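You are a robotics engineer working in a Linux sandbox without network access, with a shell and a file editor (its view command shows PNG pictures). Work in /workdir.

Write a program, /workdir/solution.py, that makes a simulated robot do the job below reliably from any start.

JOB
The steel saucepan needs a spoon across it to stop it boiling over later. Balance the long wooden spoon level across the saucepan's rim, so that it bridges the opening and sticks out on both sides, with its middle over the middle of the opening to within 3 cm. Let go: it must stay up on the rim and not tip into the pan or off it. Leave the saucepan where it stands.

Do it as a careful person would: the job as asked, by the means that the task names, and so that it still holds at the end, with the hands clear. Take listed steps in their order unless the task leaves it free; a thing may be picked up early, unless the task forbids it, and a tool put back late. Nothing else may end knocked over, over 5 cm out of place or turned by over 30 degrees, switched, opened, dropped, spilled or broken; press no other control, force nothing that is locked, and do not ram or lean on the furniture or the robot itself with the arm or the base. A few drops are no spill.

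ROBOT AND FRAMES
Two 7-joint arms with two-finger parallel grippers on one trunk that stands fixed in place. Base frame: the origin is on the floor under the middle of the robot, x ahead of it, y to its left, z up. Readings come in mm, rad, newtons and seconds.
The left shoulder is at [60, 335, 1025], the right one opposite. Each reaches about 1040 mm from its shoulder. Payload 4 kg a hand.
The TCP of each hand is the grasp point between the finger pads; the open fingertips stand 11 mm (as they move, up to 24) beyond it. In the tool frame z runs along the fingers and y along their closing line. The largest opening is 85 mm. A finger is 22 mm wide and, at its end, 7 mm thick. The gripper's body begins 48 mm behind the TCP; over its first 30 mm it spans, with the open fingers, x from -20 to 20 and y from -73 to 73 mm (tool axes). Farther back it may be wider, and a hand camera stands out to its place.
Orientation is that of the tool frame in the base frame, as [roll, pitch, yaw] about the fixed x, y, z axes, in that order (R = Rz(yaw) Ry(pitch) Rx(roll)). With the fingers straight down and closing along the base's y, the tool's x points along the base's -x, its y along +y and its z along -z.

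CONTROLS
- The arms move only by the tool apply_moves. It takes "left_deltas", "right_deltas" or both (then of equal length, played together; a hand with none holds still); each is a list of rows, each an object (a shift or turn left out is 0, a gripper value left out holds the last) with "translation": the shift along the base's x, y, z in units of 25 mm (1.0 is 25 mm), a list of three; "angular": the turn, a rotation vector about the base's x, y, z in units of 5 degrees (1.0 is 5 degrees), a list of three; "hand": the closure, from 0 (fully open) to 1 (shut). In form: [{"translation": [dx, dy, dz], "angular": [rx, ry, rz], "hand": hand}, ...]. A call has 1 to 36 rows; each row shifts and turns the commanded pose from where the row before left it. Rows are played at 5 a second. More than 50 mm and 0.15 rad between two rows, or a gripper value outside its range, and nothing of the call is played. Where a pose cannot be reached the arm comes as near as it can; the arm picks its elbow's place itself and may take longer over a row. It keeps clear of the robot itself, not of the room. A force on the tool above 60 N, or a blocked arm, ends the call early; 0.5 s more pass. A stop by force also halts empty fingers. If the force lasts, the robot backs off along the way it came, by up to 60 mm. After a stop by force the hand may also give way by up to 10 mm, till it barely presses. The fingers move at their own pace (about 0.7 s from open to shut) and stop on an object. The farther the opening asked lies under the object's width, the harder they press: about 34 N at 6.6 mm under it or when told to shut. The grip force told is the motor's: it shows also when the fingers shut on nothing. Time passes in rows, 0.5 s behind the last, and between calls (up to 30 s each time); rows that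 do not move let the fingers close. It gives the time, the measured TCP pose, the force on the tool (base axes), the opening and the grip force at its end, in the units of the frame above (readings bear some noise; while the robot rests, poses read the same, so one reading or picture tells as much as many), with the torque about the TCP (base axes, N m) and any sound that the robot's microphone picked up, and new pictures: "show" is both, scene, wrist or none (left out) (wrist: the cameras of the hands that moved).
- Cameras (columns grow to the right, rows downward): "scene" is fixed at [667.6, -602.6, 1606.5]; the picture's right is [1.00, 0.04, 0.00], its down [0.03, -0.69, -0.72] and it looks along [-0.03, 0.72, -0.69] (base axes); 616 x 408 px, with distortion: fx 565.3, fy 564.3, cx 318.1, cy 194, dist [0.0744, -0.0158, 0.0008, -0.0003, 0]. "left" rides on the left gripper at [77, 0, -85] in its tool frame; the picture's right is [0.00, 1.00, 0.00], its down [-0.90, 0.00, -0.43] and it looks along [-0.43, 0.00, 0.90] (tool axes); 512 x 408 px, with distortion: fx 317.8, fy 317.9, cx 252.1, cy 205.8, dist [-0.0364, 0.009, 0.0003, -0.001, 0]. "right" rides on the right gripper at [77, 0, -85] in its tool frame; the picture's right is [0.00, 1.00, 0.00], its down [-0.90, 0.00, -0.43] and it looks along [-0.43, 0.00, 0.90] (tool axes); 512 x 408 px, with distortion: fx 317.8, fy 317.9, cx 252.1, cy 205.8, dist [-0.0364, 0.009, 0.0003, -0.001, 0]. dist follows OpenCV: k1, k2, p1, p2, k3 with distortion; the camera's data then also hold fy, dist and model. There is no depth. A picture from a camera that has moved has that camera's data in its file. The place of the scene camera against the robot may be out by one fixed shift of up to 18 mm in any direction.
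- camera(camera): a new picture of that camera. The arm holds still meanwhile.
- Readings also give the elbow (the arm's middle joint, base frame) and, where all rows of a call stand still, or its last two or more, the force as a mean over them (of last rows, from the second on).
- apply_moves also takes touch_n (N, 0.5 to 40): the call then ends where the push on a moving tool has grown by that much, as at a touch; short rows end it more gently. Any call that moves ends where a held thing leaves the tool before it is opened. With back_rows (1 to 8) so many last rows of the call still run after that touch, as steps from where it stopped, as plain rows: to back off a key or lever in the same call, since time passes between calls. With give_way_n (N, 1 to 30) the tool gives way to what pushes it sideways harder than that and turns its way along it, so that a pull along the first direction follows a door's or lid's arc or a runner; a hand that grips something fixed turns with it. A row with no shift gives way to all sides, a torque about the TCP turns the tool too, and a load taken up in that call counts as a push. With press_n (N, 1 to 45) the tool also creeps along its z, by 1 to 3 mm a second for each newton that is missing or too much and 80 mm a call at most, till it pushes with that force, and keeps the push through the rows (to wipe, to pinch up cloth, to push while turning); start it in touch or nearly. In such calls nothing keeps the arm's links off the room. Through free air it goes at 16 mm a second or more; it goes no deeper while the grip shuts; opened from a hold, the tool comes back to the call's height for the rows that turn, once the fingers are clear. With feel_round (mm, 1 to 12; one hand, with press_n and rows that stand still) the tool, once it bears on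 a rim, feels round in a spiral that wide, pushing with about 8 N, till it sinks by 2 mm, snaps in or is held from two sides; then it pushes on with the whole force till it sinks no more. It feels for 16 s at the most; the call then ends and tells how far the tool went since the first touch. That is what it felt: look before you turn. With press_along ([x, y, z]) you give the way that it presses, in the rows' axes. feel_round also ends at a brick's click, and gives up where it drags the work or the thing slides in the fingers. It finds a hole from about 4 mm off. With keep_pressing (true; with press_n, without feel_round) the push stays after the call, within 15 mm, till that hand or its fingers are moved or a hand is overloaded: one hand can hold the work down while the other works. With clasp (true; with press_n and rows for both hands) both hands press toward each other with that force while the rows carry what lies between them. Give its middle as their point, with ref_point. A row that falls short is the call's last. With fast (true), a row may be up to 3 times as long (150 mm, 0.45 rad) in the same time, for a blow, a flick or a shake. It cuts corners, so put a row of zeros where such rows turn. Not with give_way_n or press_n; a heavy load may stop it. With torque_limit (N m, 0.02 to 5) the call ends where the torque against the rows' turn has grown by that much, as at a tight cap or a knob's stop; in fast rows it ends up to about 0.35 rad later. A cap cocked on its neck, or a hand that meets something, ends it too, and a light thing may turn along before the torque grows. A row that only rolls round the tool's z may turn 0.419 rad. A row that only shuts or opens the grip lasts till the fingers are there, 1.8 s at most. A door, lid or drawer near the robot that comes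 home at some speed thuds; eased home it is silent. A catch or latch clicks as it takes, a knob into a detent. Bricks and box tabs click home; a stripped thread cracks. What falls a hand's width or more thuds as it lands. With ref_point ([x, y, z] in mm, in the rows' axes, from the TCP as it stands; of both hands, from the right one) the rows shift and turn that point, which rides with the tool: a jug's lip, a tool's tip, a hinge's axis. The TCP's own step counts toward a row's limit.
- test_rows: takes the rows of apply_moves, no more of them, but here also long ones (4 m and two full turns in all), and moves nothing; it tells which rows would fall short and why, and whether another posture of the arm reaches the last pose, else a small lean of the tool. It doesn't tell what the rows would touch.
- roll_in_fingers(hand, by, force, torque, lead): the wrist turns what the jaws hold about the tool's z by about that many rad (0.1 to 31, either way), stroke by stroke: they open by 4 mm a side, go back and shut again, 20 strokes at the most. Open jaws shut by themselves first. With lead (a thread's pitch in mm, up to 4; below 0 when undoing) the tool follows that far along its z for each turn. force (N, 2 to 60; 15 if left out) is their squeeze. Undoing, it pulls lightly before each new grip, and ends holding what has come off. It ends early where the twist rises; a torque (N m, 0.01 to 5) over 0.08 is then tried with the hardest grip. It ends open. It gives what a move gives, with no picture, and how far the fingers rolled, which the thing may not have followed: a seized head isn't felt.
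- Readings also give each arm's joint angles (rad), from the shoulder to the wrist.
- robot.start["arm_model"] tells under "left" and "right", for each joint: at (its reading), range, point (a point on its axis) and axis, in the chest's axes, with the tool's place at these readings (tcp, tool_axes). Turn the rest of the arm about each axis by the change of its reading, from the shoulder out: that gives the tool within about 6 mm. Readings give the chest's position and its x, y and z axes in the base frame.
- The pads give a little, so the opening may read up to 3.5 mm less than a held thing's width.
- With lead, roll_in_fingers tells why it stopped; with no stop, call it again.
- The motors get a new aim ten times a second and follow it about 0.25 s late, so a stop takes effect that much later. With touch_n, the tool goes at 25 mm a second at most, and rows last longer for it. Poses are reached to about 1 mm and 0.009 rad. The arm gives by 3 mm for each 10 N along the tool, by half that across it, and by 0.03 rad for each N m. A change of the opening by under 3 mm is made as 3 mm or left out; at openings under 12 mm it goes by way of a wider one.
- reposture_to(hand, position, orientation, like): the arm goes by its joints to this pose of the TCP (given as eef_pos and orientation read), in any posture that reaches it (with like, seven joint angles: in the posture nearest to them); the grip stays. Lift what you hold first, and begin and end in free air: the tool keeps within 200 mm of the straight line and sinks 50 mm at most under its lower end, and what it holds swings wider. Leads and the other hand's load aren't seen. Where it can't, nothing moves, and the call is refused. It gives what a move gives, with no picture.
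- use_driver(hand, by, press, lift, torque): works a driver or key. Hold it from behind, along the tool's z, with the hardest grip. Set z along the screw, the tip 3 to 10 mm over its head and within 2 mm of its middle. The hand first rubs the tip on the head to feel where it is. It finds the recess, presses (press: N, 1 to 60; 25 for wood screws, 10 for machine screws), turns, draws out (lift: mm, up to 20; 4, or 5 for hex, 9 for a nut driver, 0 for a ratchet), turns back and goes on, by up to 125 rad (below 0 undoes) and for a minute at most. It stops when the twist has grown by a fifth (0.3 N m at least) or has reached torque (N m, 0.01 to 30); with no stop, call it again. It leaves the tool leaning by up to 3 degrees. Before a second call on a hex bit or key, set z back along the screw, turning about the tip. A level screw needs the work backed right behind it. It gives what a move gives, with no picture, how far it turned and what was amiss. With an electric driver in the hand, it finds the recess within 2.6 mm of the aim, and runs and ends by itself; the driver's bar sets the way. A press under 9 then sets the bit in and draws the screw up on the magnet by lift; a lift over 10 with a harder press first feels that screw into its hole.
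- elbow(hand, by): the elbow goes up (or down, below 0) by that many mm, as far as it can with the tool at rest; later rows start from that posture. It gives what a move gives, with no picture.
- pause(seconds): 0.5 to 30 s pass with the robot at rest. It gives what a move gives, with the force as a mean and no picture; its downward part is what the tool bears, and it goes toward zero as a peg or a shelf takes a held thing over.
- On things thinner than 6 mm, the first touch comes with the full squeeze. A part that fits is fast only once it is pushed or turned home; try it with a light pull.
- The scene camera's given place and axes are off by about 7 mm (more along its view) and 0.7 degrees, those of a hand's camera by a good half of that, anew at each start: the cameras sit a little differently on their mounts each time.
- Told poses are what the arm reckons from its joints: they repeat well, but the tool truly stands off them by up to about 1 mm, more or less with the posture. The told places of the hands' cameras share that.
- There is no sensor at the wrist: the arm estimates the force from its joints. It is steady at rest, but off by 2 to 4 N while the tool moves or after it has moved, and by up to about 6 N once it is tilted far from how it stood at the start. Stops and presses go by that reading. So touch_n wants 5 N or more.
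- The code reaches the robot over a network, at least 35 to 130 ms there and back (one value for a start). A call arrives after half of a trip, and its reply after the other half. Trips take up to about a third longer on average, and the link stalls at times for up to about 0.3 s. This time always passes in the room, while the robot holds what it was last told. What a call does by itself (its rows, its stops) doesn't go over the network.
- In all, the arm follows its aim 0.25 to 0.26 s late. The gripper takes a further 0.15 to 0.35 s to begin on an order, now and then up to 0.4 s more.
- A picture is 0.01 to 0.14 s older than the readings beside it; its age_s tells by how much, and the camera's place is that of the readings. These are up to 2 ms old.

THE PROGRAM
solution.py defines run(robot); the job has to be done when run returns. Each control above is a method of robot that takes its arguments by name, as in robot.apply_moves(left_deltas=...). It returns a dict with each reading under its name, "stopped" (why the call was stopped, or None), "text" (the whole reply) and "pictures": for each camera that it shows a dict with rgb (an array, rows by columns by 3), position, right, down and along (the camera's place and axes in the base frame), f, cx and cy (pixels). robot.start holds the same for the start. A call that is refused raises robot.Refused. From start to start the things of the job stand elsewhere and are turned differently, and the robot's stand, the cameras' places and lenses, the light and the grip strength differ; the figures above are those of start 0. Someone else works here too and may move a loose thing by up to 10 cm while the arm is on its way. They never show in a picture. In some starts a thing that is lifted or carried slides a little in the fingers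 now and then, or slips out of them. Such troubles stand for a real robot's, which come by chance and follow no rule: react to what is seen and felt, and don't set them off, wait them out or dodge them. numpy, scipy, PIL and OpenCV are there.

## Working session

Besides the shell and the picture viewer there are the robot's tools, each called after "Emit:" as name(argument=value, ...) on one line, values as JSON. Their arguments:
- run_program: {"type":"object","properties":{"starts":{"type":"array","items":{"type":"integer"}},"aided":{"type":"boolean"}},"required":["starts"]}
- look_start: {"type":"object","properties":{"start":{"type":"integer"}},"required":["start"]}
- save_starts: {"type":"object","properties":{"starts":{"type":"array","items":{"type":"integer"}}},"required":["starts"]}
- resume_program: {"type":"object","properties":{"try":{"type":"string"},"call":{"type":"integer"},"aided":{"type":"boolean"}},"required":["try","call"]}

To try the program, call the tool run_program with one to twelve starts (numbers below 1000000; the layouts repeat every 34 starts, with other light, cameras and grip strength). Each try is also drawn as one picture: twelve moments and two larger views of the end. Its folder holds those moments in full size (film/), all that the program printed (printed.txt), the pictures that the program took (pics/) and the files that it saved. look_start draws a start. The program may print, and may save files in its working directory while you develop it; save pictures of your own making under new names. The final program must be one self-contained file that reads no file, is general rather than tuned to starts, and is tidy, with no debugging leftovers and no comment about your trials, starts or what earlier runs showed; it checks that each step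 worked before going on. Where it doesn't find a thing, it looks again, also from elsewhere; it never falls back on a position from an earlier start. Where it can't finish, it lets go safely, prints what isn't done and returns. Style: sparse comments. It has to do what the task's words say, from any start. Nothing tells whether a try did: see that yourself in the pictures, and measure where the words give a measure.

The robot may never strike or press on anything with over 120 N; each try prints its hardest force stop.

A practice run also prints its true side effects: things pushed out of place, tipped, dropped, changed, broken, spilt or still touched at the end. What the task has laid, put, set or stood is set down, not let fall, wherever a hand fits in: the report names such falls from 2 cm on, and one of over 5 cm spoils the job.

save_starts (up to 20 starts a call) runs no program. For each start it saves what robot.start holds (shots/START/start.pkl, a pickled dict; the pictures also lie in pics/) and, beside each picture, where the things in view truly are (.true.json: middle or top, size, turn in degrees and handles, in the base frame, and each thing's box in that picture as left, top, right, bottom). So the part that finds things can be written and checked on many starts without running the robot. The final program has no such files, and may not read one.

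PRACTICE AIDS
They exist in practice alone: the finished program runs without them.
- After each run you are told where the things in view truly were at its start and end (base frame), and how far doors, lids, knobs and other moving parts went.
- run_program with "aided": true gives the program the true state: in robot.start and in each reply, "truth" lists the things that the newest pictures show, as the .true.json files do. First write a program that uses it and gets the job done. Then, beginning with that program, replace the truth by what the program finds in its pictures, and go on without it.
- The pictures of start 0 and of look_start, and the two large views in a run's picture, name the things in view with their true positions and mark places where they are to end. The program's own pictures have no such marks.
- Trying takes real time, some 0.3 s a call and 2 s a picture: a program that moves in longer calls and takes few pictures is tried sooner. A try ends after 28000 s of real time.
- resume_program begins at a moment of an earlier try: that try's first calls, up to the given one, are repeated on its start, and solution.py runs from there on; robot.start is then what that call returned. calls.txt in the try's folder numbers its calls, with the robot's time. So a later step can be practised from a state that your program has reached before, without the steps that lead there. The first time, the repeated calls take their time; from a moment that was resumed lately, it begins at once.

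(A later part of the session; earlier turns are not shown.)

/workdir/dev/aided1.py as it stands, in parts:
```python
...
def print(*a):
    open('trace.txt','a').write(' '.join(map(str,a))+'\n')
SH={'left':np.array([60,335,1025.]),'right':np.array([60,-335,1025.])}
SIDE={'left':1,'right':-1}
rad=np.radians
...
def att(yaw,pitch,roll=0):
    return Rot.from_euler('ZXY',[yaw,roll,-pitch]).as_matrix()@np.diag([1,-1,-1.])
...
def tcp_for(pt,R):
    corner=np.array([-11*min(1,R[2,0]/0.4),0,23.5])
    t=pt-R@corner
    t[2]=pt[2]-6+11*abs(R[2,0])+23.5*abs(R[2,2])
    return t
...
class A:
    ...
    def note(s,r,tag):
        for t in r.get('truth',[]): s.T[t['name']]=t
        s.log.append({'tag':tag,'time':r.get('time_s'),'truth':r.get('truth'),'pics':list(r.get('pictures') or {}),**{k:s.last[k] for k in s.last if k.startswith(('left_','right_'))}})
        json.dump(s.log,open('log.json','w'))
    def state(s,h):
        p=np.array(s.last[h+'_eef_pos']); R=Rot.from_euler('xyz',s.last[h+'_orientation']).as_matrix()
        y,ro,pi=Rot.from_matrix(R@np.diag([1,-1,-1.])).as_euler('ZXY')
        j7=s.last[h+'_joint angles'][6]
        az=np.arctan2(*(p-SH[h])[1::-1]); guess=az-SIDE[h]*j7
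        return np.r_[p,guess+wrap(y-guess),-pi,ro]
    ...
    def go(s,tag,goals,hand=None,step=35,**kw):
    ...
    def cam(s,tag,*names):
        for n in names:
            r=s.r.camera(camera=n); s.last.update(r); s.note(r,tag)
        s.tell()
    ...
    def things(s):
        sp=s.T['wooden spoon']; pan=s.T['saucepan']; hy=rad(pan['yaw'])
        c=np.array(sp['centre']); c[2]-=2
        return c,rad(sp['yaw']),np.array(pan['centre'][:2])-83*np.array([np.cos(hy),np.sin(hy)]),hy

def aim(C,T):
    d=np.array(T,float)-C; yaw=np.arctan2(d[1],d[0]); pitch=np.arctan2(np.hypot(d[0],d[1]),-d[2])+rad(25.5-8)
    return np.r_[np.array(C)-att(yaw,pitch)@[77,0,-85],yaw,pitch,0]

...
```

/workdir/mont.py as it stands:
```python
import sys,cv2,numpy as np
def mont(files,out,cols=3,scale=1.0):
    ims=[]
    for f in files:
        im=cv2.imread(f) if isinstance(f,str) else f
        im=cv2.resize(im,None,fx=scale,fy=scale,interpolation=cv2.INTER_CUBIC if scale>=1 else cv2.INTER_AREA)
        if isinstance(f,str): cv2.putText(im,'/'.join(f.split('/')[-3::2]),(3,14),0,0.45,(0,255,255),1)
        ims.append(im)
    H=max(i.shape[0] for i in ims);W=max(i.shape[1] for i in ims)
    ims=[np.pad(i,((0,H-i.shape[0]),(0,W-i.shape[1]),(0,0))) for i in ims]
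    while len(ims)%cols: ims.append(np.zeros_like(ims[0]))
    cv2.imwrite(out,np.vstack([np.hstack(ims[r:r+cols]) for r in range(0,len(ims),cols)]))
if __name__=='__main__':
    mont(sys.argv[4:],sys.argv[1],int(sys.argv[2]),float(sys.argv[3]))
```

```bash
cd /workdir; for i in 1 2 3 9; do echo == $i; cut -c1-170 runs/005_start$i/trace.txt | sed 's/np.float64//g; s/pan \[.*//' | awk '/^over/{exit} {print}' | uniq | tail -n +4; done; echo == 7; cut -c1-170 runs/005_start7/trace.txt | sed 's/np.float64//g' | uniq | grep -B4 -A1 MOVED; grep -l MOVED runs/005*/trace.txt
```

```text
== 1
((1.9), 'left', 1, 20, 45, 0, (0.34906585039886595), 27, 545, 588, 674)
park 8.3 right [ 466. -544. 1296.] err [-0.25  0.78  0.22] w 85.1 gf 0.1 F [-3.2, 2.0, 2.0] j [0.641, -0.627, 2.049, 1.436]  []
hover0 11.0 left [ 551.  -51. 1092.] err [-0.1  -0.32 -0.18] w 47.3 gf 0.0 F [2.0, 1.8, -1.4] j [1.295, -0.86, 1.196, 1.552]  []
      spoon [551.0, -68.0, 922.0] -90.0 0 [914.0, 930.0] [[551.0, -9.0, 920.0]] 
hover1 12.5 left [551. -79. 983.] err [-0.7   0.16  0.8 ] w 47.3 gf 0.0 F [2.2, 2.6, -0.2] j [1.452, -0.972, 0.977, 1.754]  []
      spoon [551.0, -68.0, 922.0] -90.0 0 [914.0, 930.0] [[551.0, -9.0, 920.0]] 
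near 14.1 left [551. -79. 948.] err [ 0.9   0.66 -0.4 ] w 35.3 gf 0.1 F [2.1, 1.4, -0.4] j [1.491, -1.009, 0.918, 1.834]  []
touch 16.5 left [551. -79. 932.] err [ 0.   -0.34  5.6 ] w 35.3 gf 0.0 F [2.8, 1.0, -0.1] j [1.497, -1.018, 0.906, 1.866] stopped in row 8 (left hand): the force on the t
      spoon [551.0, -68.0, 922.0] -90.0 0 [914.0, 930.0] [[551.0, -9.0, 920.0]] 
close 17.3 left [551. -80. 939.] err [-0.1 -0.1  0.3] w 35.3 gf 0.0 F [2.7, 1.3, -0.6] j [1.499, -1.011, 0.901, 1.861]  []
      spoon [552.0, -68.0, 922.0] -90.0 1 [914.0, 930.0] [[552.0, -9.0, 920.0]] 
lift0 21.0 left [551. -80. 960.] err [-0.4  0.8 -0.9] w 11.2 gf 33.8 F [2.3, 1.2, -1.1] j [1.477, -0.984, 0.932, 1.808]  []
      spoon [551.0, -68.0, 941.0] -90.0 1 [933.0, 950.0] [[552.0, -8.0, 940.0]] 
lift1 22.8 left [ 551.  -80. 1065.] err [ 0.8  0.2 -0.2] w 0.0 gf 11.8 F [2.6, 1.8, -1.4] j [1.306, -0.86, 1.114, 1.557] stopped in row 5 (left hand): the held thing left
      spoon [570.0, -67.0, 931.0] -90.0 84 [896.0, 965.0] [[568.0, -8.0, 926.0]] 
      spoon [551.0, -68.0, 923.0] -92.0 8 [910.0, 936.0] [[554.0, -8.0, 921.0]] 
== 2
((3.9), 'right', -1, 20, 35, 0, (-0.34906585039886595), 90, 567, 616, 659)
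park 10.8 left [ 468.  251. 1296.] err [ 0.28  0.05 -0.55] w 85.0 gf 0.0 F [-1.0, -0.3, 0.3] j [1.587, -0.295, 1.093, 1.08]  []
hover0 13.7 right [ 592.  -78. 1098.] err [-0.9   0.81 -1.13] w 47.2 gf 0.0 F [-0.4, -0.3, 0.8] j [1.127, 1.0, 1.606, 0.576]  []
      spoon [592.0, -31.0, 923.0] -90.0 1 [913.0, 932.0] [[592.0, 29.0, 922.0]] 
hover1 15.2 right [592. -55. 986.] err [0.7  0.17 0.94] w 47.2 gf 0.1 F [0.0, -0.1, 0.1] j [1.353, 1.115, 1.415, 0.518]  []
      spoon [592.0, -31.0, 923.0] -90.0 1 [913.0, 932.0] [[592.0, 29.0, 922.0]] 
near 16.2 right [592. -55. 951.] err [ 0.   -1.03  0.94] w 36.3 gf 0.1 F [-0.4, -0.4, 1.8] j [1.408, 1.145, 1.361, 0.518]  []
touch 17.7 right [592. -55. 935.] err [ 0.3  -1.03 16.74] w 36.3 gf 0.2 F [-1.2, -0.4, 0.6] j [1.422, 1.152, 1.349, 0.513] stopped in row 5 (right hand): the force on the
      spoon [614.0, -86.0, 922.0] -89.0 1 [914.0, 930.0] [[614.0, -26.0, 920.0]] 
close 18.5 right [592. -56. 952.] err [-0.3  0.2 -0.3] w 36.3 gf 0.0 F [-0.7, -0.4, 0.1] j [1.412, 1.147, 1.36, 0.513]  []
      spoon [614.0, -86.0, 922.0] -89.0 0 [914.0, 930.0] [[613.0, -26.0, 920.0]] 
lift0 22.4 right [592. -56. 972.] err [-0.6  0.3  0.3] w 0.0 gf 28.0 F [-0.6, -0.7, -0.7] j [1.384, 1.119, 1.382, 0.515]  []
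      spoon [614.0, -86.0, 922.0] -89.0 0 [914.0, 930.0] [[613.0, -26.0, 920.0]] 
lift1 24.0 right [ 592.  -56. 1077.] err [ 0.4 -0.3 -0.3] w 0.0 gf 27.9 F [-0.7, -0.3, -0.2] j [1.168, 1.016, 1.543, 0.548]  []
      spoon [614.0, -86.0, 922.0] -89.0 0 [914.0, 930.0] [[613.0, -26.0, 920.0]] 
== 3
((1.3), 'right', 1, 20, 35, 0, (0.5235987755982991), 38, 575, 623, 670)
park 11.1 left [ 465.  208. 1296.] err [-1.07 -0.09  0.48] w 85.1 gf 0.0 F [3.4, 0.0, -1.2] j [1.606, -0.298, 1.047, 1.058]  []
hover0 15.9 right [ 525. -197. 1097.] err [ 0.9   0.09 -0.33] w 47.2 gf 0.0 F [-1.8, 2.6, -0.4] j [1.014, 0.009, 1.758, -1.709]  []
      spoon [525.0, -204.0, 922.0] -90.0 0 [914.0, 930.0] [[525.0, -145.0, 920.0]] 
hover1 17.4 right [ 525. -220.  985.] err [-0.5  -0.17  0.14] w 47.2 gf 0.0 F [-1.5, 3.3, 2.2] j [1.34, -0.019, 1.414, -1.782]  []
      spoon [525.0, -204.0, 922.0] -90.0 0 [914.0, 930.0] [[525.0, -145.0, 920.0]] 
near 18.4 right [ 525. -220.  950.] err [-0.2  -0.47  0.74] w 36.3 gf 0.1 F [-2.0, 3.3, 2.2] j [1.384, -0.044, 1.346, -1.798]  []
touch 20.6 right [ 525. -220.  934.] err [-0.3   0.33  5.44] w 36.3 gf 0.0 F [-0.8, 2.2, 2.8] j [1.4, -0.056, 1.323, -1.805] stopped in row 8 (right hand): the force on t
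      spoon [525.0, -204.0, 922.0] -90.0 0 [914.0, 930.0] [[525.0, -145.0, 920.0]] 
close 21.4 right [ 525. -219.  940.] err [ 0.  -0.1 -0.2] w 36.3 gf 0.1 F [-0.6, 2.1, 1.0] j [1.398, -0.054, 1.325, -1.805]  []
      spoon [524.0, -204.0, 922.0] -90.0 4 [913.0, 931.0] [[524.0, -145.0, 920.0]] 
lift0 25.4 right [ 525. -219.  960.] err [-0.1  0.1 -0.1] w 0.0 gf 34.9 F [-2.4, 3.0, -0.4] j [1.37, -0.04, 1.368, -1.794] stopped in row 2 (right hand): the held thing l
      spoon [524.0, -204.0, 922.0] -90.0 0 [914.0, 930.0] [[525.0, -144.0, 920.0]] 
lift1 27.1 right [ 525. -219. 1065.] err [-0.4  0.   0.1] w 0.0 gf 34.7 F [-2.7, 2.9, 1.0] j [1.169, 0.026, 1.616, -1.726]  []
      spoon [524.0, -204.0, 922.0] -90.0 0 [914.0, 930.0] [[525.0, -144.0, 920.0]] 
== 9
((3.2), 'left', 1, 0, 45, 0, (0.6981317007977319), 208, 575, 616, 682)
park 8.3 right [ 466. -579. 1296.] err [-0.55  5.92 -0.03] w 85.3 gf 0.0 F [3.2, 0.7, 0.7] j [0.494, -0.281, 2.054, 1.272]  ['right hand out of reach, approached as far a
hover0 10.9 left [ 611.   46. 1093.] err [ 0.1   0.28 -0.68] w 47.3 gf 0.0 F [0.7, -0.9, 1.6] j [1.124, -0.756, 1.342, 1.592]  []
      spoon [611.0, 9.0, 923.0] -90.0 1 [913.0, 933.0] [[611.0, 68.0, 922.0]] 
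hover1 12.3 left [611.  18. 984.] err [-0.3  -0.04 -0.5 ] w 47.3 gf 0.1 F [-1.7, -1.5, 1.3] j [1.316, -0.819, 1.1, 1.773]  []
      spoon [611.0, 9.0, 923.0] -90.0 1 [913.0, 933.0] [[611.0, 68.0, 922.0]] 
near 13.6 left [611.  18. 949.] err [0.3  0.46 0.7 ] w 35.4 gf 0.0 F [-0.8, -0.7, 2.2] j [1.354, -0.831, 1.04, 1.834]  []
touch 16.1 left [611.  18. 933.] err [ 0.9  -0.04  5.2 ] w 35.4 gf 0.4 F [-2.9, -0.5, 2.1] j [1.356, -0.834, 1.03, 1.855] stopped in row 9 (left hand): the force on the t
      spoon [611.0, 9.0, 923.0] -90.0 1 [913.0, 933.0] [[611.0, 68.0, 922.0]] 
close 16.9 left [612.  18. 940.] err [ 0.1  0.3 -0.1] w 35.4 gf 0.1 F [-0.9, -0.6, 0.6] j [1.356, -0.833, 1.03, 1.854]  []
      spoon [611.0, 8.0, 923.0] -90.0 3 [912.0, 934.0] [[611.0, 68.0, 922.0]] 
lift0 20.6 left [612.  18. 960.] err [-0.7  0.2 -0.2] w 11.2 gf 19.8 F [-0.3, -1.2, 1.8] j [1.33, -0.815, 1.068, 1.806]  []
      spoon [610.0, 9.0, 943.0] -90.0 3 [931.0, 954.0] [[611.0, 68.0, 942.0]] 
lift1 22.1 left [ 612.   18. 1065.] err [ -0.4  -0.9 -15.4] w 0.0 gf 19.7 F [-0.7, -1.7, 2.4] j [1.192, -0.757, 1.223, 1.625] stopped in row 5 (left hand): the held thing
      spoon [606.0, 21.0, 923.0] -89.0 1 [913.0, 933.0] [[606.0, 81.0, 922.0]] 
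== 7
      spoon [538.0, -224.0, 922.0] -90.0 0 [914.0, 930.0] [[538.0, -165.0, 920.0]] pan [807.0, -250.0, 963.0] 0.0
hover1 15.8 right [ 538. -240.  985.] err [ 0.2  -0.47 -0.16] w 47.4 gf 0.0 F [0.3, -1.0, 0.5] j [1.333, -0.23, 1.424, -1.562]  []
      spoon [571.0, -187.0, 922.0] -89.0 2 [913.0, 930.0] [[570.0, -127.0, 920.0]] pan [807.0, -250.0, 963.0] 0.0
back 16.9 right [ 538. -240. 1065.] err [-1.2   0.73  0.74] w 47.4 gf 0.2 F [1.7, -1.6, 0.9] j [1.175, -0.164, 1.602, -1.529]  []
MOVED
((1.6), 'right', 1, 20, 35, 0, (0.6806784082777884), 28, 619, 663, 666)
hover0 19.0 right [ 571. -180. 1097.] err [ 0.23 -0.01 -0.23] w 47.4 gf 0.1 F [-1.2, -1.4, 0.5] j [0.757, 0.014, 1.861, -1.71]  []
      spoon [575.0, -182.0, 922.0] -89.0 0 [914.0, 930.0] [[575.0, -122.0, 920.0]] pan [807.0, -250.0, 963.0] 0.0
MOVED
((1.6), 'right', 1, 20, 35, 0, (0.6806784082777884), 28, 624, 669, 666)
runs/005_start7/trace.txt
```

View /workdir/runs/005_start3/film.png

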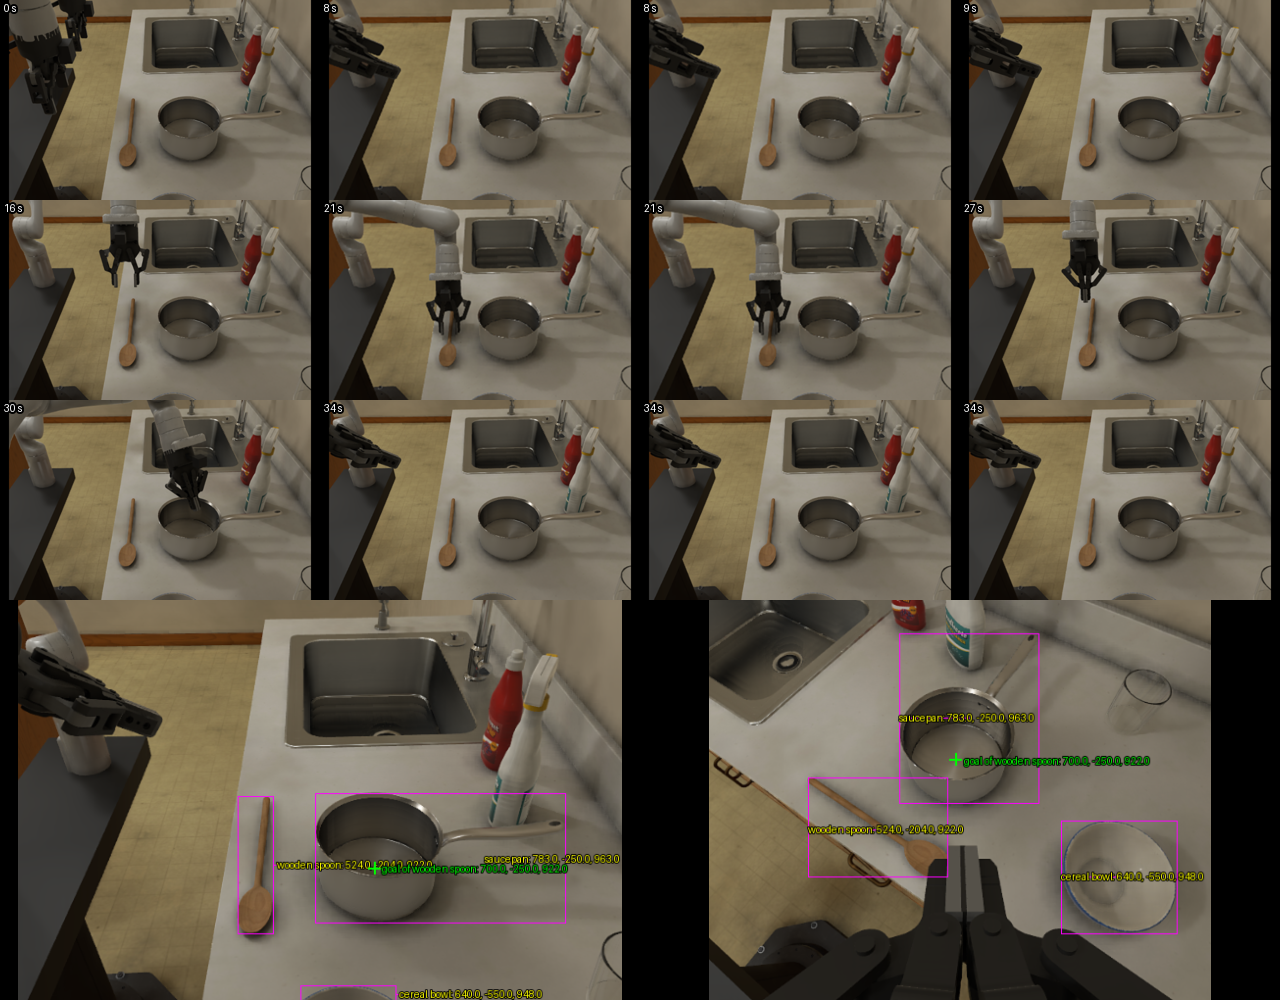

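```bash
cd /workdir; python - <<'E'
import json,glob,numpy as np
np.set_printoptions(suppress=True,linewidth=200)
for d in ['005_start3','005_start9','005_start12']:
    L=json.load(open(f'runs/{d}/log.json'))
    print(d)
    for e in L:
        if e['tag'] in('start','survey','park','hover0','close','over','end','end0') : print('  ',e['tag'],*[(np.round(e[h+'_eef_pos']),np.round(e[h+'_elbow']),np.round(e[h+'_joint angles'],1)) for h in ('right',)],np.round(e['left_elbow']))
E
python mont.py mine/a.png 3 1 runs/005_start3/film/$(ls runs/005_start3/film | tail -n 1) shots/5/pics/000_scene.png shots/9/pics/000_scene.png; ls runs/005_start3/film
```

```text
005_start3
   start (array([ 404., -364., 1174.]), array([ 142., -203., 1418.]), array([ 1.1,  0.4,  1.7,  1.4, -0.4,  1.8, -2.6])) [ 177.  221. 1414.]
   survey (array([ 454., -412., 1285.]), array([  93., -681., 1255.]), array([ 1.6, -1. ,  0.6,  1.5,  0.9,  1.5, -0.1])) [  18.  362. 1442.]
   survey (array([ 454., -412., 1286.]), array([ 100., -686., 1246.]), array([ 1.7, -1. ,  0.6,  1.5,  0.9,  1.5, -0.1])) [  17.  362. 1442.]
   park (array([ 455., -412., 1286.]), array([ 101., -686., 1246.]), array([ 1.7, -1. ,  0.6,  1.5,  0.9,  1.5, -0.1])) [  88.  593. 1353.]
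   hover0 (array([ 526., -196., 1097.]), array([ 222.,  -92., 1332.]), array([ 1. ,  0.7,  1. ,  1. ,  0. ,  1.8, -1.7])) [  88.  592. 1353.]
   hover0 (array([ 526., -196., 1097.]), array([ 222.,  -92., 1332.]), array([ 1. ,  0.7,  1. ,  1. ,  0. ,  1.8, -1.7])) [  88.  592. 1353.]
   close (array([ 525., -219.,  940.]), array([ 230.,  -62., 1301.]), array([ 1. ,  0.8,  0.9,  1.4, -0.1,  1.3, -1.8])) [  88.  593. 1353.]
   over (array([ 708., -263., 1065.]), array([ 308., -144., 1310.]), array([ 0.7,  0.8,  0.8,  0.9,  0. ,  1.4, -1.2])) [  88.  592. 1353.]
   over (array([ 708., -263., 1065.]), array([ 308., -144., 1310.]), array([ 0.7,  0.8,  0.8,  0.9,  0. ,  1.4, -1.2])) [  88.  592. 1353.]
   end (array([ 458., -409., 1285.]), array([ -23., -590., 1346.]), array([ 1.2, -0.7,  0.9,  1.5,  0.3,  1.2,  0.4])) [  28.  376. 1442.]
005_start9
   start (array([ 372., -270., 1185.]), array([ 117., -442., 1426.]), array([-1. ,  0.3, -1.6,  1.4,  0.3,  1.8,  2.6])) [ 216.  239. 1405.]
   survey (array([ 455., -327., 1287.]), array([  65., -215., 1430.]), array([-1.7, -0.3, -0.7,  1.6, -1.1,  1.6,  1.4])) [ -43.  337. 1433.]
   park (array([ 466., -573., 1296.]), array([ 151., -651., 1281.]), array([-1.3,  0.9, -1.3,  0.5, -0.3,  2.1,  1.3])) [ -43.  337. 1433.]
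   hover0 (array([ 466., -573., 1296.]), array([ 152., -651., 1281.]), array([-1.3,  0.9, -1.3,  0.5, -0.3,  2.1,  1.3])) [ 306.  317. 1366.]
   hover0 (array([ 466., -573., 1296.]), array([ 152., -651., 1281.]), array([-1.3,  0.9, -1.3,  0.5, -0.3,  2.1,  1.3])) [ 306.  317. 1366.]
   close (array([ 466., -573., 1296.]), array([ 152., -651., 1281.]), array([-1.3,  0.9, -1.3,  0.5, -0.3,  2.1,  1.3])) [ 355.  306. 1324.]
   over (array([ 466., -573., 1296.]), array([ 152., -651., 1281.]), array([-1.3,  0.9, -1.3,  0.5, -0.3,  2.1,  1.3])) [ 264.   67. 1282.]
   over (array([ 466., -573., 1296.]), array([ 152., -651., 1281.]), array([-1.3,  0.9, -1.3,  0.5, -0.3,  2.1,  1.3])) [ 264.   67. 1282.]
   end (array([ 461., -454., 1292.]), array([  17., -540., 1387.]), array([-1.7,  0.6, -1.4,  1.3, -0.4,  1.5,  1.3])) [ 124.  224. 1427.]
005_start12
   start (array([ 357., -118., 1184.]), array([ 109., -303., 1442.]), array([ 0.6,  0.1, -0. ,  1.3,  0. ,  1.7,  2.5])) [ 108.  439. 1428.]
   survey (array([ 454., -142., 1287.]), array([ -44., -363., 1431.]), array([ 0.3, -0.3, -0. ,  1.7, -0.3,  0.9,  0.4])) [  53.  195. 1423.]
   park (array([ 481., -285., 1299.]), array([   3., -506., 1403.]), array([ 1.2, -0.5,  1.3,  1.7, -0.7,  1.1,  1.4])) [  53.  195. 1423.]
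   hover0 (array([ 480., -286., 1299.]), array([   3., -506., 1403.]), array([ 1.2, -0.5,  1.3,  1.7, -0.7,  1.1,  1.4])) [ 303.  105. 1285.]
   hover0 (array([ 480., -286., 1299.]), array([   3., -506., 1403.]), array([ 1.2, -0.5,  1.3,  1.7, -0.7,  1.1,  1.4])) [ 303.  105. 1285.]
   close (array([ 480., -285., 1299.]), array([   3., -506., 1403.]), array([ 1.2, -0.5,  1.3,  1.7, -0.7,  1.1,  1.4])) [ 322.   67. 1223.]
   over (array([ 480., -285., 1299.]), array([   3., -506., 1403.]), array([ 1.2, -0.5,  1.3,  1.7, -0.7,  1.1,  1.4])) [ 372.  155. 1246.]
   over (array([ 480., -285., 1299.]), array([   3., -506., 1403.]), array([ 1.2, -0.5,  1.3,  1.7, -0.7,  1.1,  1.4])) [ 372.  155. 1246.]
   end0 (array([ 480., -285., 1299.]), array([   3., -506., 1403.]), array([ 1.2, -0.5,  1.3,  1.7, -0.7,  1.1,  1.4])) [ 103.  290. 1442.]
   end0 (array([ 480., -285., 1299.]), array([   3., -506., 1403.]), array([ 1.2, -0.5,  1.3,  1.7, -0.7,  1.1,  1.4])) [ 103.  290. 1442.]
00_0s.png
01_8s.png
02_8s.png
03_9s.png
04_16s.png
05_21s.png
06_21s.png
07_27s.png
08_30s.png
09_34s.png
10_34s.png
11_34s.png
```

```bash
cd /workdir; python - <<'E'
s=open('dev/aided1.py').read()
s=s[:s.index('def aim(')]
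s+='''
def joints(h,q):
    R=att(*q[3:]); w=q[:3]-309.5*R[:,2]-SH[h]; d=min(np.linalg.norm(w),734)
    az=np.arctan2(w[1],w[0])
    j4=np.arccos((d*d-420.8**2-314.3**2)/(2*420.8*314.3))
    j2=np.arctan2(np.hypot(w[0],w[1]),w[2])-np.arctan2(314.3*np.sin(j4),420.8+314.3*np.cos(j4))
    M=Rot.from_euler('ZY',[az,j2+j4]).as_matrix().T@R@np.diag([-1,-1,1.])
    j5,j6,j7=Rot.from_matrix(M).as_euler('ZYZ'); k=SIDE[h]
    return np.array([-k*az,j2,0,j4,k*j5,j6,k*j7])
def lookout(h,C,T):
    d=np.array(T,float)-C
    roll=np.arctan2(d[1],-d[2]); pitch=np.arctan2(d[0],np.hypot(d[1],d[2]))+rad(25.5-8)
    return np.r_[np.array(C)-att(0,pitch,roll)@[77,0,-85],0,pitch,roll]
def swing(a,tag,h,q):
    j=joints(h,q)
    r=a.r.reposture_to(hand=h,position=list(q[:3]),orientation=list(Rot.from_matrix(att(*q[3:])).as_euler('xyz')),like=list(j))
    a.last.update(r); a.note(r,tag)
    print(tag,r['time_s'],h,np.round(q[:3]),np.round(a.state(h)-q,2),np.round(j,2),r[h+'_joint angles'],r[h+'_elbow'],r['stopped'])

def run(robot):
    a=A(robot)
    ym=(a.state('left')[1]+a.state('right')[1])/2
    look={h:lookout(h,[540,max(ym+SIDE[h]*240,-330),1400],[680,ym+SIDE[h]*50,930]) for h in SH}
    for h in SH: swing(a,'survey',h,look[h])
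    a.cam('survey','left','right','scene')
    c,yaw,pc,hy=a.things()
    h='left' if c[1]>-100 else 'right'
    u=np.array([np.cos(yaw),np.sin(yaw),0]); th=TH; s=20
    R=att(yaw,rad(th)); g=np.r_[tcp_for(c+s*u,R),yaw,rad(th),0]
    up=np.array([0,0,1,0,0,0.])
    swing(a,'hover',h,g+110*up)
    a.go('hover1',{h:g+45*up},hand=0.58,show='wrist')
    a.go('near',{h:g+10*up},hand=0.58)
    a.go('touch',{h:g-6*up},step=2,touch_n=6,show='wrist')
    q=a.state(h)
    a.go('close',{h:q+0*up},hand=1,show='wrist')
    q=a.state(h)
    a.go('lift0',{h:q+20*up},step=10,show='wrist')
    a.go('lift1',{h:q+115*up},step=25,show='wrist')
    for k in range(3):
        a.go('hold',{h:q+115*up+(k%2)*np.array([0,-60,0,0,0,0])},step=10,show='wrist')
TH=0
'''
open('solution.py','w').write(s)
E
cp solution.py dev/aided2.py
```

```text
(no output)
```

Emit:
run_program(starts=[1,3,9], aided=true)

```text
start 1: the program ran to its end; ended at 33 s after 15 calls; force stops 0; side effects: wooden spoon lies in saucepan, not on its rim; picture: runs/006_start1/film.png
truly, at the start (base frame, mm): wooden spoon middle [551.0, -68.0, 922.0], turned -90.0 degrees; saucepan middle [765.0, -150.0, 963.0], turned 0.0 degrees; cereal bowl middle [622.0, -450.0, 948.0], turned 180.0 degrees
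truly, at the end (base frame, mm): wooden spoon middle [554.0, -67.0, 922.0], turned -89.0 degrees; saucepan middle [767.0, -151.0, 963.0], turned 0.0 degrees; spray bottle middle [922.0, -10.0, 1049.0], turned -120.0 degrees; cereal bowl middle [622.0, -450.0, 948.0], turned 180.0 degrees

start 3: the program ran to its end; ended at 38 s after 15 calls; force stops 0; side effects: wooden spoon lies in saucepan, not on its rim; picture: runs/006_start3/film.png
truly, at the start (base frame, mm): wooden spoon middle [525.0, -204.0, 922.0], turned -90.0 degrees; saucepan middle [783.0, -250.0, 963.0], turned 0.0 degrees; cereal bowl middle [640.0, -550.0, 948.0], turned 180.0 degrees
truly, at the end (base frame, mm): wooden spoon middle [578.0, -249.0, 922.0], turned -85.0 degrees; saucepan middle [783.0, -250.0, 963.0], turned 0.0 degrees; towel drawer middle [687.0, -195.0, 760.0], slid to 0.0 (shut 0.0, open 400.0); cereal bowl middle [640.0, -550.0, 948.0], turned 180.0 degrees; spray bottle middle [940.0, -110.0, 1049.0], turned -120.0 degrees
truly, parts that move: towel drawer slides from 0 (shut) to 400 (open) mm: 0 at the start, 0 to 0 on the way, 0 at the end

start 9: the program ran to its end; ended at 34 s after 15 calls; force stops 0; side effects: wooden spoon is still touched; picture: runs/006_start9/film.png
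truly, at the start (base frame, mm): wooden spoon middle [611.0, 9.0, 923.0], turned -90.0 degrees; saucepan middle [721.0, -320.0, 963.0], turned -16.0 degrees
truly, at the end (base frame, mm): wooden spoon middle [610.0, 8.0, 1038.0], turned -90.0 degrees; saucepan middle [721.0, -320.0, 963.0], turned -16.0 degrees; towel drawer middle [737.0, -195.0, 760.0], slid to 0.0 (shut 0.0, open 400.0); spray bottle middle [1002.0, -110.0, 1049.0], turned -120.0 degrees; dish soap middle [1022.0, 50.0, 1026.0], turned -90.0 degrees; spray bottle trigger middle [1021.0, -79.0, 1139.0], turned to -0.0 degrees (shut 0.0, open 20.0)
truly, parts that move: towel drawer slides from 0 (shut) to 400 (open) mm: 0 at the start, 0 to 0 on the way, 0 at the end; spray bottle trigger turns from 0 (shut) to 20 (open) degrees: -0 at the start, -0 to -0 on the way, -0 at the end
```

```bash
cd /workdir; for i in 1 3 9; do echo == $i; cut -c1-230 runs/006_start$i/trace.txt | sed 's/np.float64//g; s/pan \[.*//; s/ j \[[^]]*\]//' | uniq | grep -v '^near\|^hover1'; done
```

```text
== 1
survey 9.2 left [ 522.  136. 1295.] [ 0.31 -0.12  0.15 -0.01  0.    0.  ] [ 0.33  0.02  0.    1.26 -0.13  1.19 -0.44] [0.452, 0.014, 0.141, 1.265, -0.147, 1.197, -0.414] [68.8, 331.9, 1445.9] None
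survey 17.5 right [ 522. -259. 1295.] [ 0.11 -0.38  0.25 -0.   -0.    0.  ] [-0.07 -0.02  0.    1.3  -0.38  1.29 -0.04] [-0.414, -0.005, -0.316, 1.283, -0.387, 1.306, -0.028] [54.0, -332.9, 1445.9] None
      spoon [551.0, -68.0, 922.0] -90.0 0 [914.0, 930.0] [[551.0, -9.0, 920.0]] 
hover 22.4 left [ 551.  -88. 1048.] [-0.4 -0.2 -0.1 -0.   0.   0. ] [0.71 0.98 0.   0.28 0.   1.89 0.86] [0.695, 0.946, -0.061, 0.351, 0.051, 1.841, 0.855] [326.0, 115.9, 1271.1] None
      spoon [551.0, -68.0, 922.0] -90.0 0 [914.0, 930.0] [[551.0, -9.0, 920.0]] 
touch 25.7 left [551. -88. 932.] err [-0.3  0.  13.9] w 35.6 gf 0.2 F [0.4, 0.5, -0.7] stopped in row 3 (left hand): the force on the tool changed by as much []
      spoon [551.0, -68.0, 922.0] -90.0 0 [914.0, 930.0] [[551.0, -9.0, 920.0]] 
close 27.1 left [551. -88. 945.] err [0.  0.  0.9] w 10.1 gf 39.2 F [0.7, 0.3, 1.5]  []
      spoon [551.0, -68.0, 922.0] -90.0 10 [910.0, 935.0] [[551.0, -9.0, 921.0]] 
lift0 28.1 left [551. -88. 966.] err [ 0.1  0.1 -1.2] w 9.5 gf 38.9 F [-0.4, -0.7, -1.1]  []
      spoon [551.0, -68.0, 941.0] -90.0 12 [927.0, 955.0] [[551.0, -9.0, 939.0]] 
lift1 29.1 left [ 551.  -88. 1061.] err [  0.2   0.1 -54.5] w 0.0 gf 31.3 F [-0.2, 0.9, -0.2] stopped in row 2 (left hand): the held thing left the tool; the comman []
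      spoon [554.0, -67.0, 922.0] -89.0 13 [909.0, 935.0] [[553.0, -7.0, 920.0]] 
hold 30.9 left [ 551.  -88. 1061.] err [ 0.3  0.1 -0.3] w 0.0 gf 31.4 F [-0.5, -1.1, -0.3]  []
      spoon [554.0, -67.0, 922.0] -89.0 13 [909.0, 935.0] [[553.0, -7.0, 920.0]] 
hold 31.9 left [ 551. -148. 1061.] err [-0.3 54.8  0.3] w 0.0 gf 31.6 F [0.3, -0.7, -0.5]  ['left hand out of reach, approached as far as the arm can: row 2 (row 2: joint 4, 6 at its end (1 is at the s
      spoon [554.0, -67.0, 922.0] -89.0 13 [909.0, 935.0] [[553.0, -7.0, 920.0]] 
hold 32.8 left [ 551.  -88. 1061.] err [ 0.  -0.1 -0.6] w 0.0 gf 31.2 F [-0.1, -0.9, -0.5]  []
      spoon [554.0, -67.0, 922.0] -89.0 13 [909.0, 935.0] [[553.0, -7.0, 920.0]] 
== 3
survey 9.5 left [ 522.    5. 1295.] [ 0.01 -0.02  0.05 -0.    0.   -0.  ] [ 0.67  0.18  0.    1.08  0.1   1.21 -0.79] [0.698, 0.169, 0.058, 1.089, 0.072, 1.208, -0.763] [118.0, 288.1, 1439.0] None
survey 17.8 right [ 523. -309. 1288.] [-0.24 -0.05 -0.16 -0.   -0.    0.  ] [-0.07 -0.02  0.    1.28 -0.2   1.3   0.01] [-0.026, -0.017, 0.065, 1.278, -0.209, 1.306, 0.026] [53.1, -334.9, 1446.0] None
      spoon [525.0, -204.0, 922.0] -90.0 0 [914.0, 930.0] [[525.0, -145.0, 920.0]] 
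hover 24.1 right [ 525. -224. 1048.] [-0.1  0.  -0.3 -0.  -0.   0. ] [ 0.23  0.41  0.    1.33  0.    1.4  -1.81] [0.251, 0.407, 0.049, 1.339, -0.021, 1.395, -1.775] [222.8, -294.0, 1411.0] None
      spoon [579.0, -249.0, 922.0] -85.0 3 [913.0, 931.0] [[575.0, -189.0, 920.0]] 
touch 29.2 right [ 525. -224.  932.] err [ 0.2 -0.4  5.3] w 36.0 gf 0.5 F [-1.1, 0.6, 2.9] stopped in row 9 (right hand): the force on the tool changed by as muc []
      spoon [578.0, -249.0, 922.0] -85.0 0 [914.0, 930.0] [[574.0, -189.0, 920.0]] 
close 30.6 right [ 525. -224.  937.] err [0.  1.  0.6] w 0.0 gf 34.1 F [-1.8, 0.5, 4.7]  []
      spoon [578.0, -249.0, 922.0] -85.0 0 [914.0, 930.0] [[574.0, -189.0, 920.0]] 
lift0 31.6 right [ 525. -223.  957.] err [-0.5  0.  -0.3] w 0.0 gf 34.6 F [0.5, 0.1, -0.5]  []
      spoon [578.0, -249.0, 922.0] -85.0 0 [914.0, 930.0] [[574.0, -189.0, 920.0]] 
lift1 33.0 right [ 525. -223. 1052.] err [-0.3  0.  -0.3] w 0.0 gf 34.3 F [-1.1, 1.4, 1.0]  []
      spoon [578.0, -249.0, 922.0] -85.0 0 [914.0, 930.0] [[574.0, -189.0, 920.0]] 
hold 33.8 right [ 525. -223. 1052.] err [-0.4 -0.1 -0.5] w 0.0 gf 34.6 F [-1.8, 1.4, 1.4]  []
      spoon [578.0, -249.0, 922.0] -85.0 0 [914.0, 930.0] [[574.0, -189.0, 920.0]] 
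hold 35.6 right [ 525. -283. 1052.] err [ 0.5 -0.1  0.1] w 0.0 gf 34.4 F [-1.1, 1.5, 0.7]  []
      spoon [578.0, -249.0, 922.0] -85.0 0 [914.0, 930.0] [[574.0, -189.0, 920.0]] 
hold 37.6 right [ 525. -223. 1052.] err [0.3 0.3 0.4] w 0.0 gf 34.6 F [-0.2, -0.1, 3.1]  []
      spoon [578.0, -249.0, 922.0] -85.0 0 [914.0, 930.0] [[574.0, -189.0, 920.0]] 
== 9
survey 9.6 left [ 522.   90. 1295.] [ 0.51  0.03 -0.15 -0.   -0.    0.  ] [ 0.47  0.07  0.    1.21 -0.04  1.19 -0.58] [0.511, 0.061, 0.07, 1.215, -0.058, 1.19, -0.553] [85.2, 322.0, 1445.0] None
survey 17.5 right [ 522. -291. 1294.] [-0.06 -0.06 -0.49  0.   -0.    0.  ] [-0.15 -0.01  0.    1.29 -0.39  1.32  0.04] [-0.511, 0.002, -0.333, 1.276, -0.401, 1.332, 0.059] [56.0, -334.0, 1446.1] None
      spoon [611.0, 9.0, 923.0] -90.0 1 [913.0, 933.0] [[611.0, 68.0, 922.0]] 
hover 23.0 left [ 611.  -11. 1048.] [-0.2  0.3 -0.1 -0.   0.  -0. ] [ 0.56  1.01  0.    0.22 -0.    1.92  1.01] [0.546, 0.981, -0.023, 0.271, 0.016, 1.89, 1.018] [361.1, 153.0, 1258.9] None
      spoon [611.0, 9.0, 923.0] -90.0 1 [913.0, 933.0] [[611.0, 68.0, 922.0]] 
touch 27.6 left [611. -11. 932.] err [0.5 0.  4.7] w 36.4 gf 0.4 F [-1.3, -1.5, 8.1]  []
      spoon [611.0, 9.0, 923.0] -90.0 1 [913.0, 933.0] [[611.0, 68.0, 922.0]] 
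close 28.9 left [612. -11. 937.] err [-1.6 -1.5  1.4] w 11.2 gf 23.9 F [-5.8, 0.4, 9.8]  []
      spoon [609.0, 8.0, 923.0] -90.0 1 [912.0, 933.0] [[610.0, 68.0, 922.0]] 
lift0 29.9 left [610. -12. 959.] err [ 1.2  1.2 -6.1] w 11.2 gf 23.9 F [0.0, -3.1, -0.4]  []
      spoon [611.0, 10.0, 937.0] -90.0 1 [926.0, 948.0] [[611.0, 69.0, 936.0]] 
lift1 31.5 left [ 610.  -12. 1054.] err [0.6 0.1 0. ] w 11.2 gf 23.8 F [-2.4, -1.3, 1.7]  []
      spoon [610.0, 8.0, 1038.0] -90.0 1 [1027.0, 1049.0] [[610.0, 68.0, 1038.0]] 
hold 32.3 left [ 610.  -12. 1054.] err [-0.4  0.1 -0.5] w 11.2 gf 23.9 F [-1.5, -1.7, 2.7]  []
      spoon [609.0, 8.0, 1037.0] -90.0 1 [1026.0, 1048.0] [[609.0, 68.0, 1037.0]] 
hold 33.2 left [ 610.  -72. 1054.] err [-0.7 49.7  0.1] w 11.2 gf 23.5 F [-1.4, -0.9, 0.3]  ['left hand out of reach, approached as far as the arm can: row 2 (row 2: joint 4, 6 at its end (1 is at th
      spoon [609.0, -2.0, 1038.0] -90.0 2 [1027.0, 1049.0] [[609.0, 58.0, 1038.0]] 
hold 34.2 left [ 610.  -12. 1054.] err [0.2 0.2 0.7] w 11.2 gf 23.9 F [-1.4, -1.6, 0.7]  []
      spoon [610.0, 8.0, 1039.0] -90.0 1 [1029.0, 1048.0] [[610.0, 68.0, 1038.0]] 
```

```bash
cd /workdir; python - <<'E'
s=open('dev/aided2.py').read()
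s=s[:s.index('def run(')]
s+='''
def run(robot):
    a=A(robot); h='left'
    up=np.array([0,0,1,0,0,0.]); out=open('res.txt','w')
    def rel():
        sp=a.T['wooden spoon']; return '(%.1f w%.1f t%d)'%(a.state(h)[2]-sp['centre'][2],a.last[h+'_width'],sp['tilt'])
    first=True
    for th,s,dz in [(45,20,1),(45,20,0),(20,20,1),(45,-40,1),(35,20,1),(45,20,2.5),(20,20,2.5),(45,20,-1),(20,-40,0)]:
      for k in range(3):
        c,yaw,pc,hy=a.things()
        u=np.array([np.cos(yaw),np.sin(yaw),0])
        R=att(yaw,rad(th)); g=np.r_[tcp_for(c+s*u,R),yaw,rad(th),0]
        if first: swing(a,'hover',h,g+130*up); first=False
        a.go('hover1',{h:g+45*up},hand=0.58)
        a.go('near',{h:g+8*up},hand=0.58)
        a.go('touch',{h:g-6*up},step=2,touch_n=6,show='wrist')
        if np.linalg.norm(a.things()[0]-c)<3: break
        out.write('moved\\n'); a.go('hover1',{h:g+45*up},show='wrist')
      q=a.state(h); z=q[2]
      a.go('close',{h:q+dz*up})
      a.go('close',{h:q+dz*up},hand=1,show='wrist'); t=f'{th} {s} {dz} z{z:.1f} F{a.last[h+"_ft_force"][2]} gf{a.last[h+"_grip_force"]} '+rel()
      a.go('lift0',{h:q+20*up},step=10,show='wrist'); t+=rel()
      a.go('lift1',{h:q+115*up},step=25,show='wrist'); t+=rel()
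      a.go('hold',{h:q+115*up+np.array([0,60,0,0,0,0])},step=10,show='wrist'); t+=rel()
      a.go('hold',{h:q+115*up},step=10,show='wrist'); t+=rel()
      if a.last[h+'_width']>5:
        a.go('down',{h:q+15*up},step=25,show='wrist'); t+=rel()
        a.go('down',{h:q+2*up},step=5)
      a.go('open',{h:a.state(h)},hand=0.58)
      a.go('up',{h:a.state(h)+45*up},show='wrist')
      out.write(t+'\\n'); out.flush()
'''
open('solution.py','w').write(s)
E
cp solution.py dev/aided3.py
```

```text
(no output)
```

Emit:
run_program(starts=[13,14,9,19], aided=true)

```text
start 13: the program ran to its end; ended at 173 s after 118 calls; force stops 0; side effects: wooden spoon lies in saucepan, not on its rim; picture: runs/007_start13/film.png
truly, at the start (base frame, mm): wooden spoon middle [515.0, 97.0, 922.0], turned -90.0 degrees; saucepan middle [743.0, -200.0, 963.0], turned 0.0 degrees; cereal bowl middle [600.0, -500.0, 948.0], turned 180.0 degrees
truly, at the end (base frame, mm): wooden spoon middle [508.0, 96.0, 922.0], turned -88.0 degrees; saucepan middle [743.0, -200.0, 963.0], turned 0.0 degrees; cereal bowl middle [600.0, -500.0, 948.0], turned 180.0 degrees; towel drawer middle [687.0, -145.0, 760.0], slid to 0.0 (shut 0.0, open 400.0); dish soap middle [920.0, 100.0, 1026.0], turned -90.0 degrees; spray bottle middle [900.0, -60.0, 1049.0], turned -120.0 degrees
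truly, parts that move: towel drawer slides from 0 (shut) to 400 (open) mm: 0 at the start, 0 to 0 on the way, 0 at the end; spray bottle trigger turns from 0 (shut) to 20 (open) degrees: -0 at the start, -0 to -0 on the way, -0 at the end

start 14: the program ran to its end; ended at 166 s after 118 calls; force stops 0; side effects: wooden spoon lies in saucepan, not on its rim; picture: runs/007_start14/film.png
truly, at the start (base frame, mm): wooden spoon middle [570.0, 44.0, 922.0], turned -90.0 degrees; saucepan middle [843.0, -220.0, 963.0], turned 0.0 degrees
truly, at the end (base frame, mm): wooden spoon middle [567.0, 42.0, 922.0], turned -91.0 degrees; saucepan middle [843.0, -220.0, 963.0], turned 0.0 degrees; towel drawer middle [687.0, -95.0, 760.0], slid to 0.0 (shut 0.0, open 400.0)
truly, parts that move: towel drawer slides from 0 (shut) to 400 (open) mm: 0 at the start, 0 to 0 on the way, 0 at the end

start 9: the program ran to its end; ended at 159 s after 116 calls; force stops 0; side effects: wooden spoon lies in saucepan, not on its rim; picture: runs/007_start9/film.png
truly, at the start (base frame, mm): wooden spoon middle [611.0, 9.0, 923.0], turned -90.0 degrees; saucepan middle [721.0, -320.0, 963.0], turned -16.0 degrees
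truly, at the end (base frame, mm): wooden spoon middle [591.0, 7.0, 922.0], turned -87.0 degrees; saucepan middle [721.0, -320.0, 963.0], turned -16.0 degrees; towel drawer middle [737.0, -195.0, 760.0], slid to 0.0 (shut 0.0, open 400.0); dish soap middle [1022.0, 50.0, 1026.0], turned -90.0 degrees; spray bottle middle [1002.0, -110.0, 1049.0], turned -120.0 degrees
truly, parts that move: towel drawer slides from 0 (shut) to 400 (open) mm: 0 at the start, 0 to 0 on the way, 0 at the end; spray bottle trigger turns from 0 (shut) to 20 (open) degrees: -0 at the start, -0 to -0 on the way, -0 at the end

start 19: the program ran to its end; ended at 159 s after 114 calls; force stops 0; side effects: wooden spoon lies in saucepan, not on its rim; picture: runs/007_start19/film.png
truly, at the start (base frame, mm): wooden spoon middle [530.0, 122.0, 922.0], turned -90.0 degrees; saucepan middle [676.0, -227.0, 963.0], turned -83.0 degrees
truly, at the end (base frame, mm): wooden spoon middle [524.0, 138.0, 922.0], turned -88.0 degrees; saucepan middle [676.0, -227.0, 963.0], turned -83.0 degrees; dish soap middle [926.0, 100.0, 1026.0], turned -90.0 degrees
truly, parts that move: towel drawer slides from 0 (shut) to 400 (open) mm: 0 at the start, 0 to 0 on the way, 0 at the end
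```

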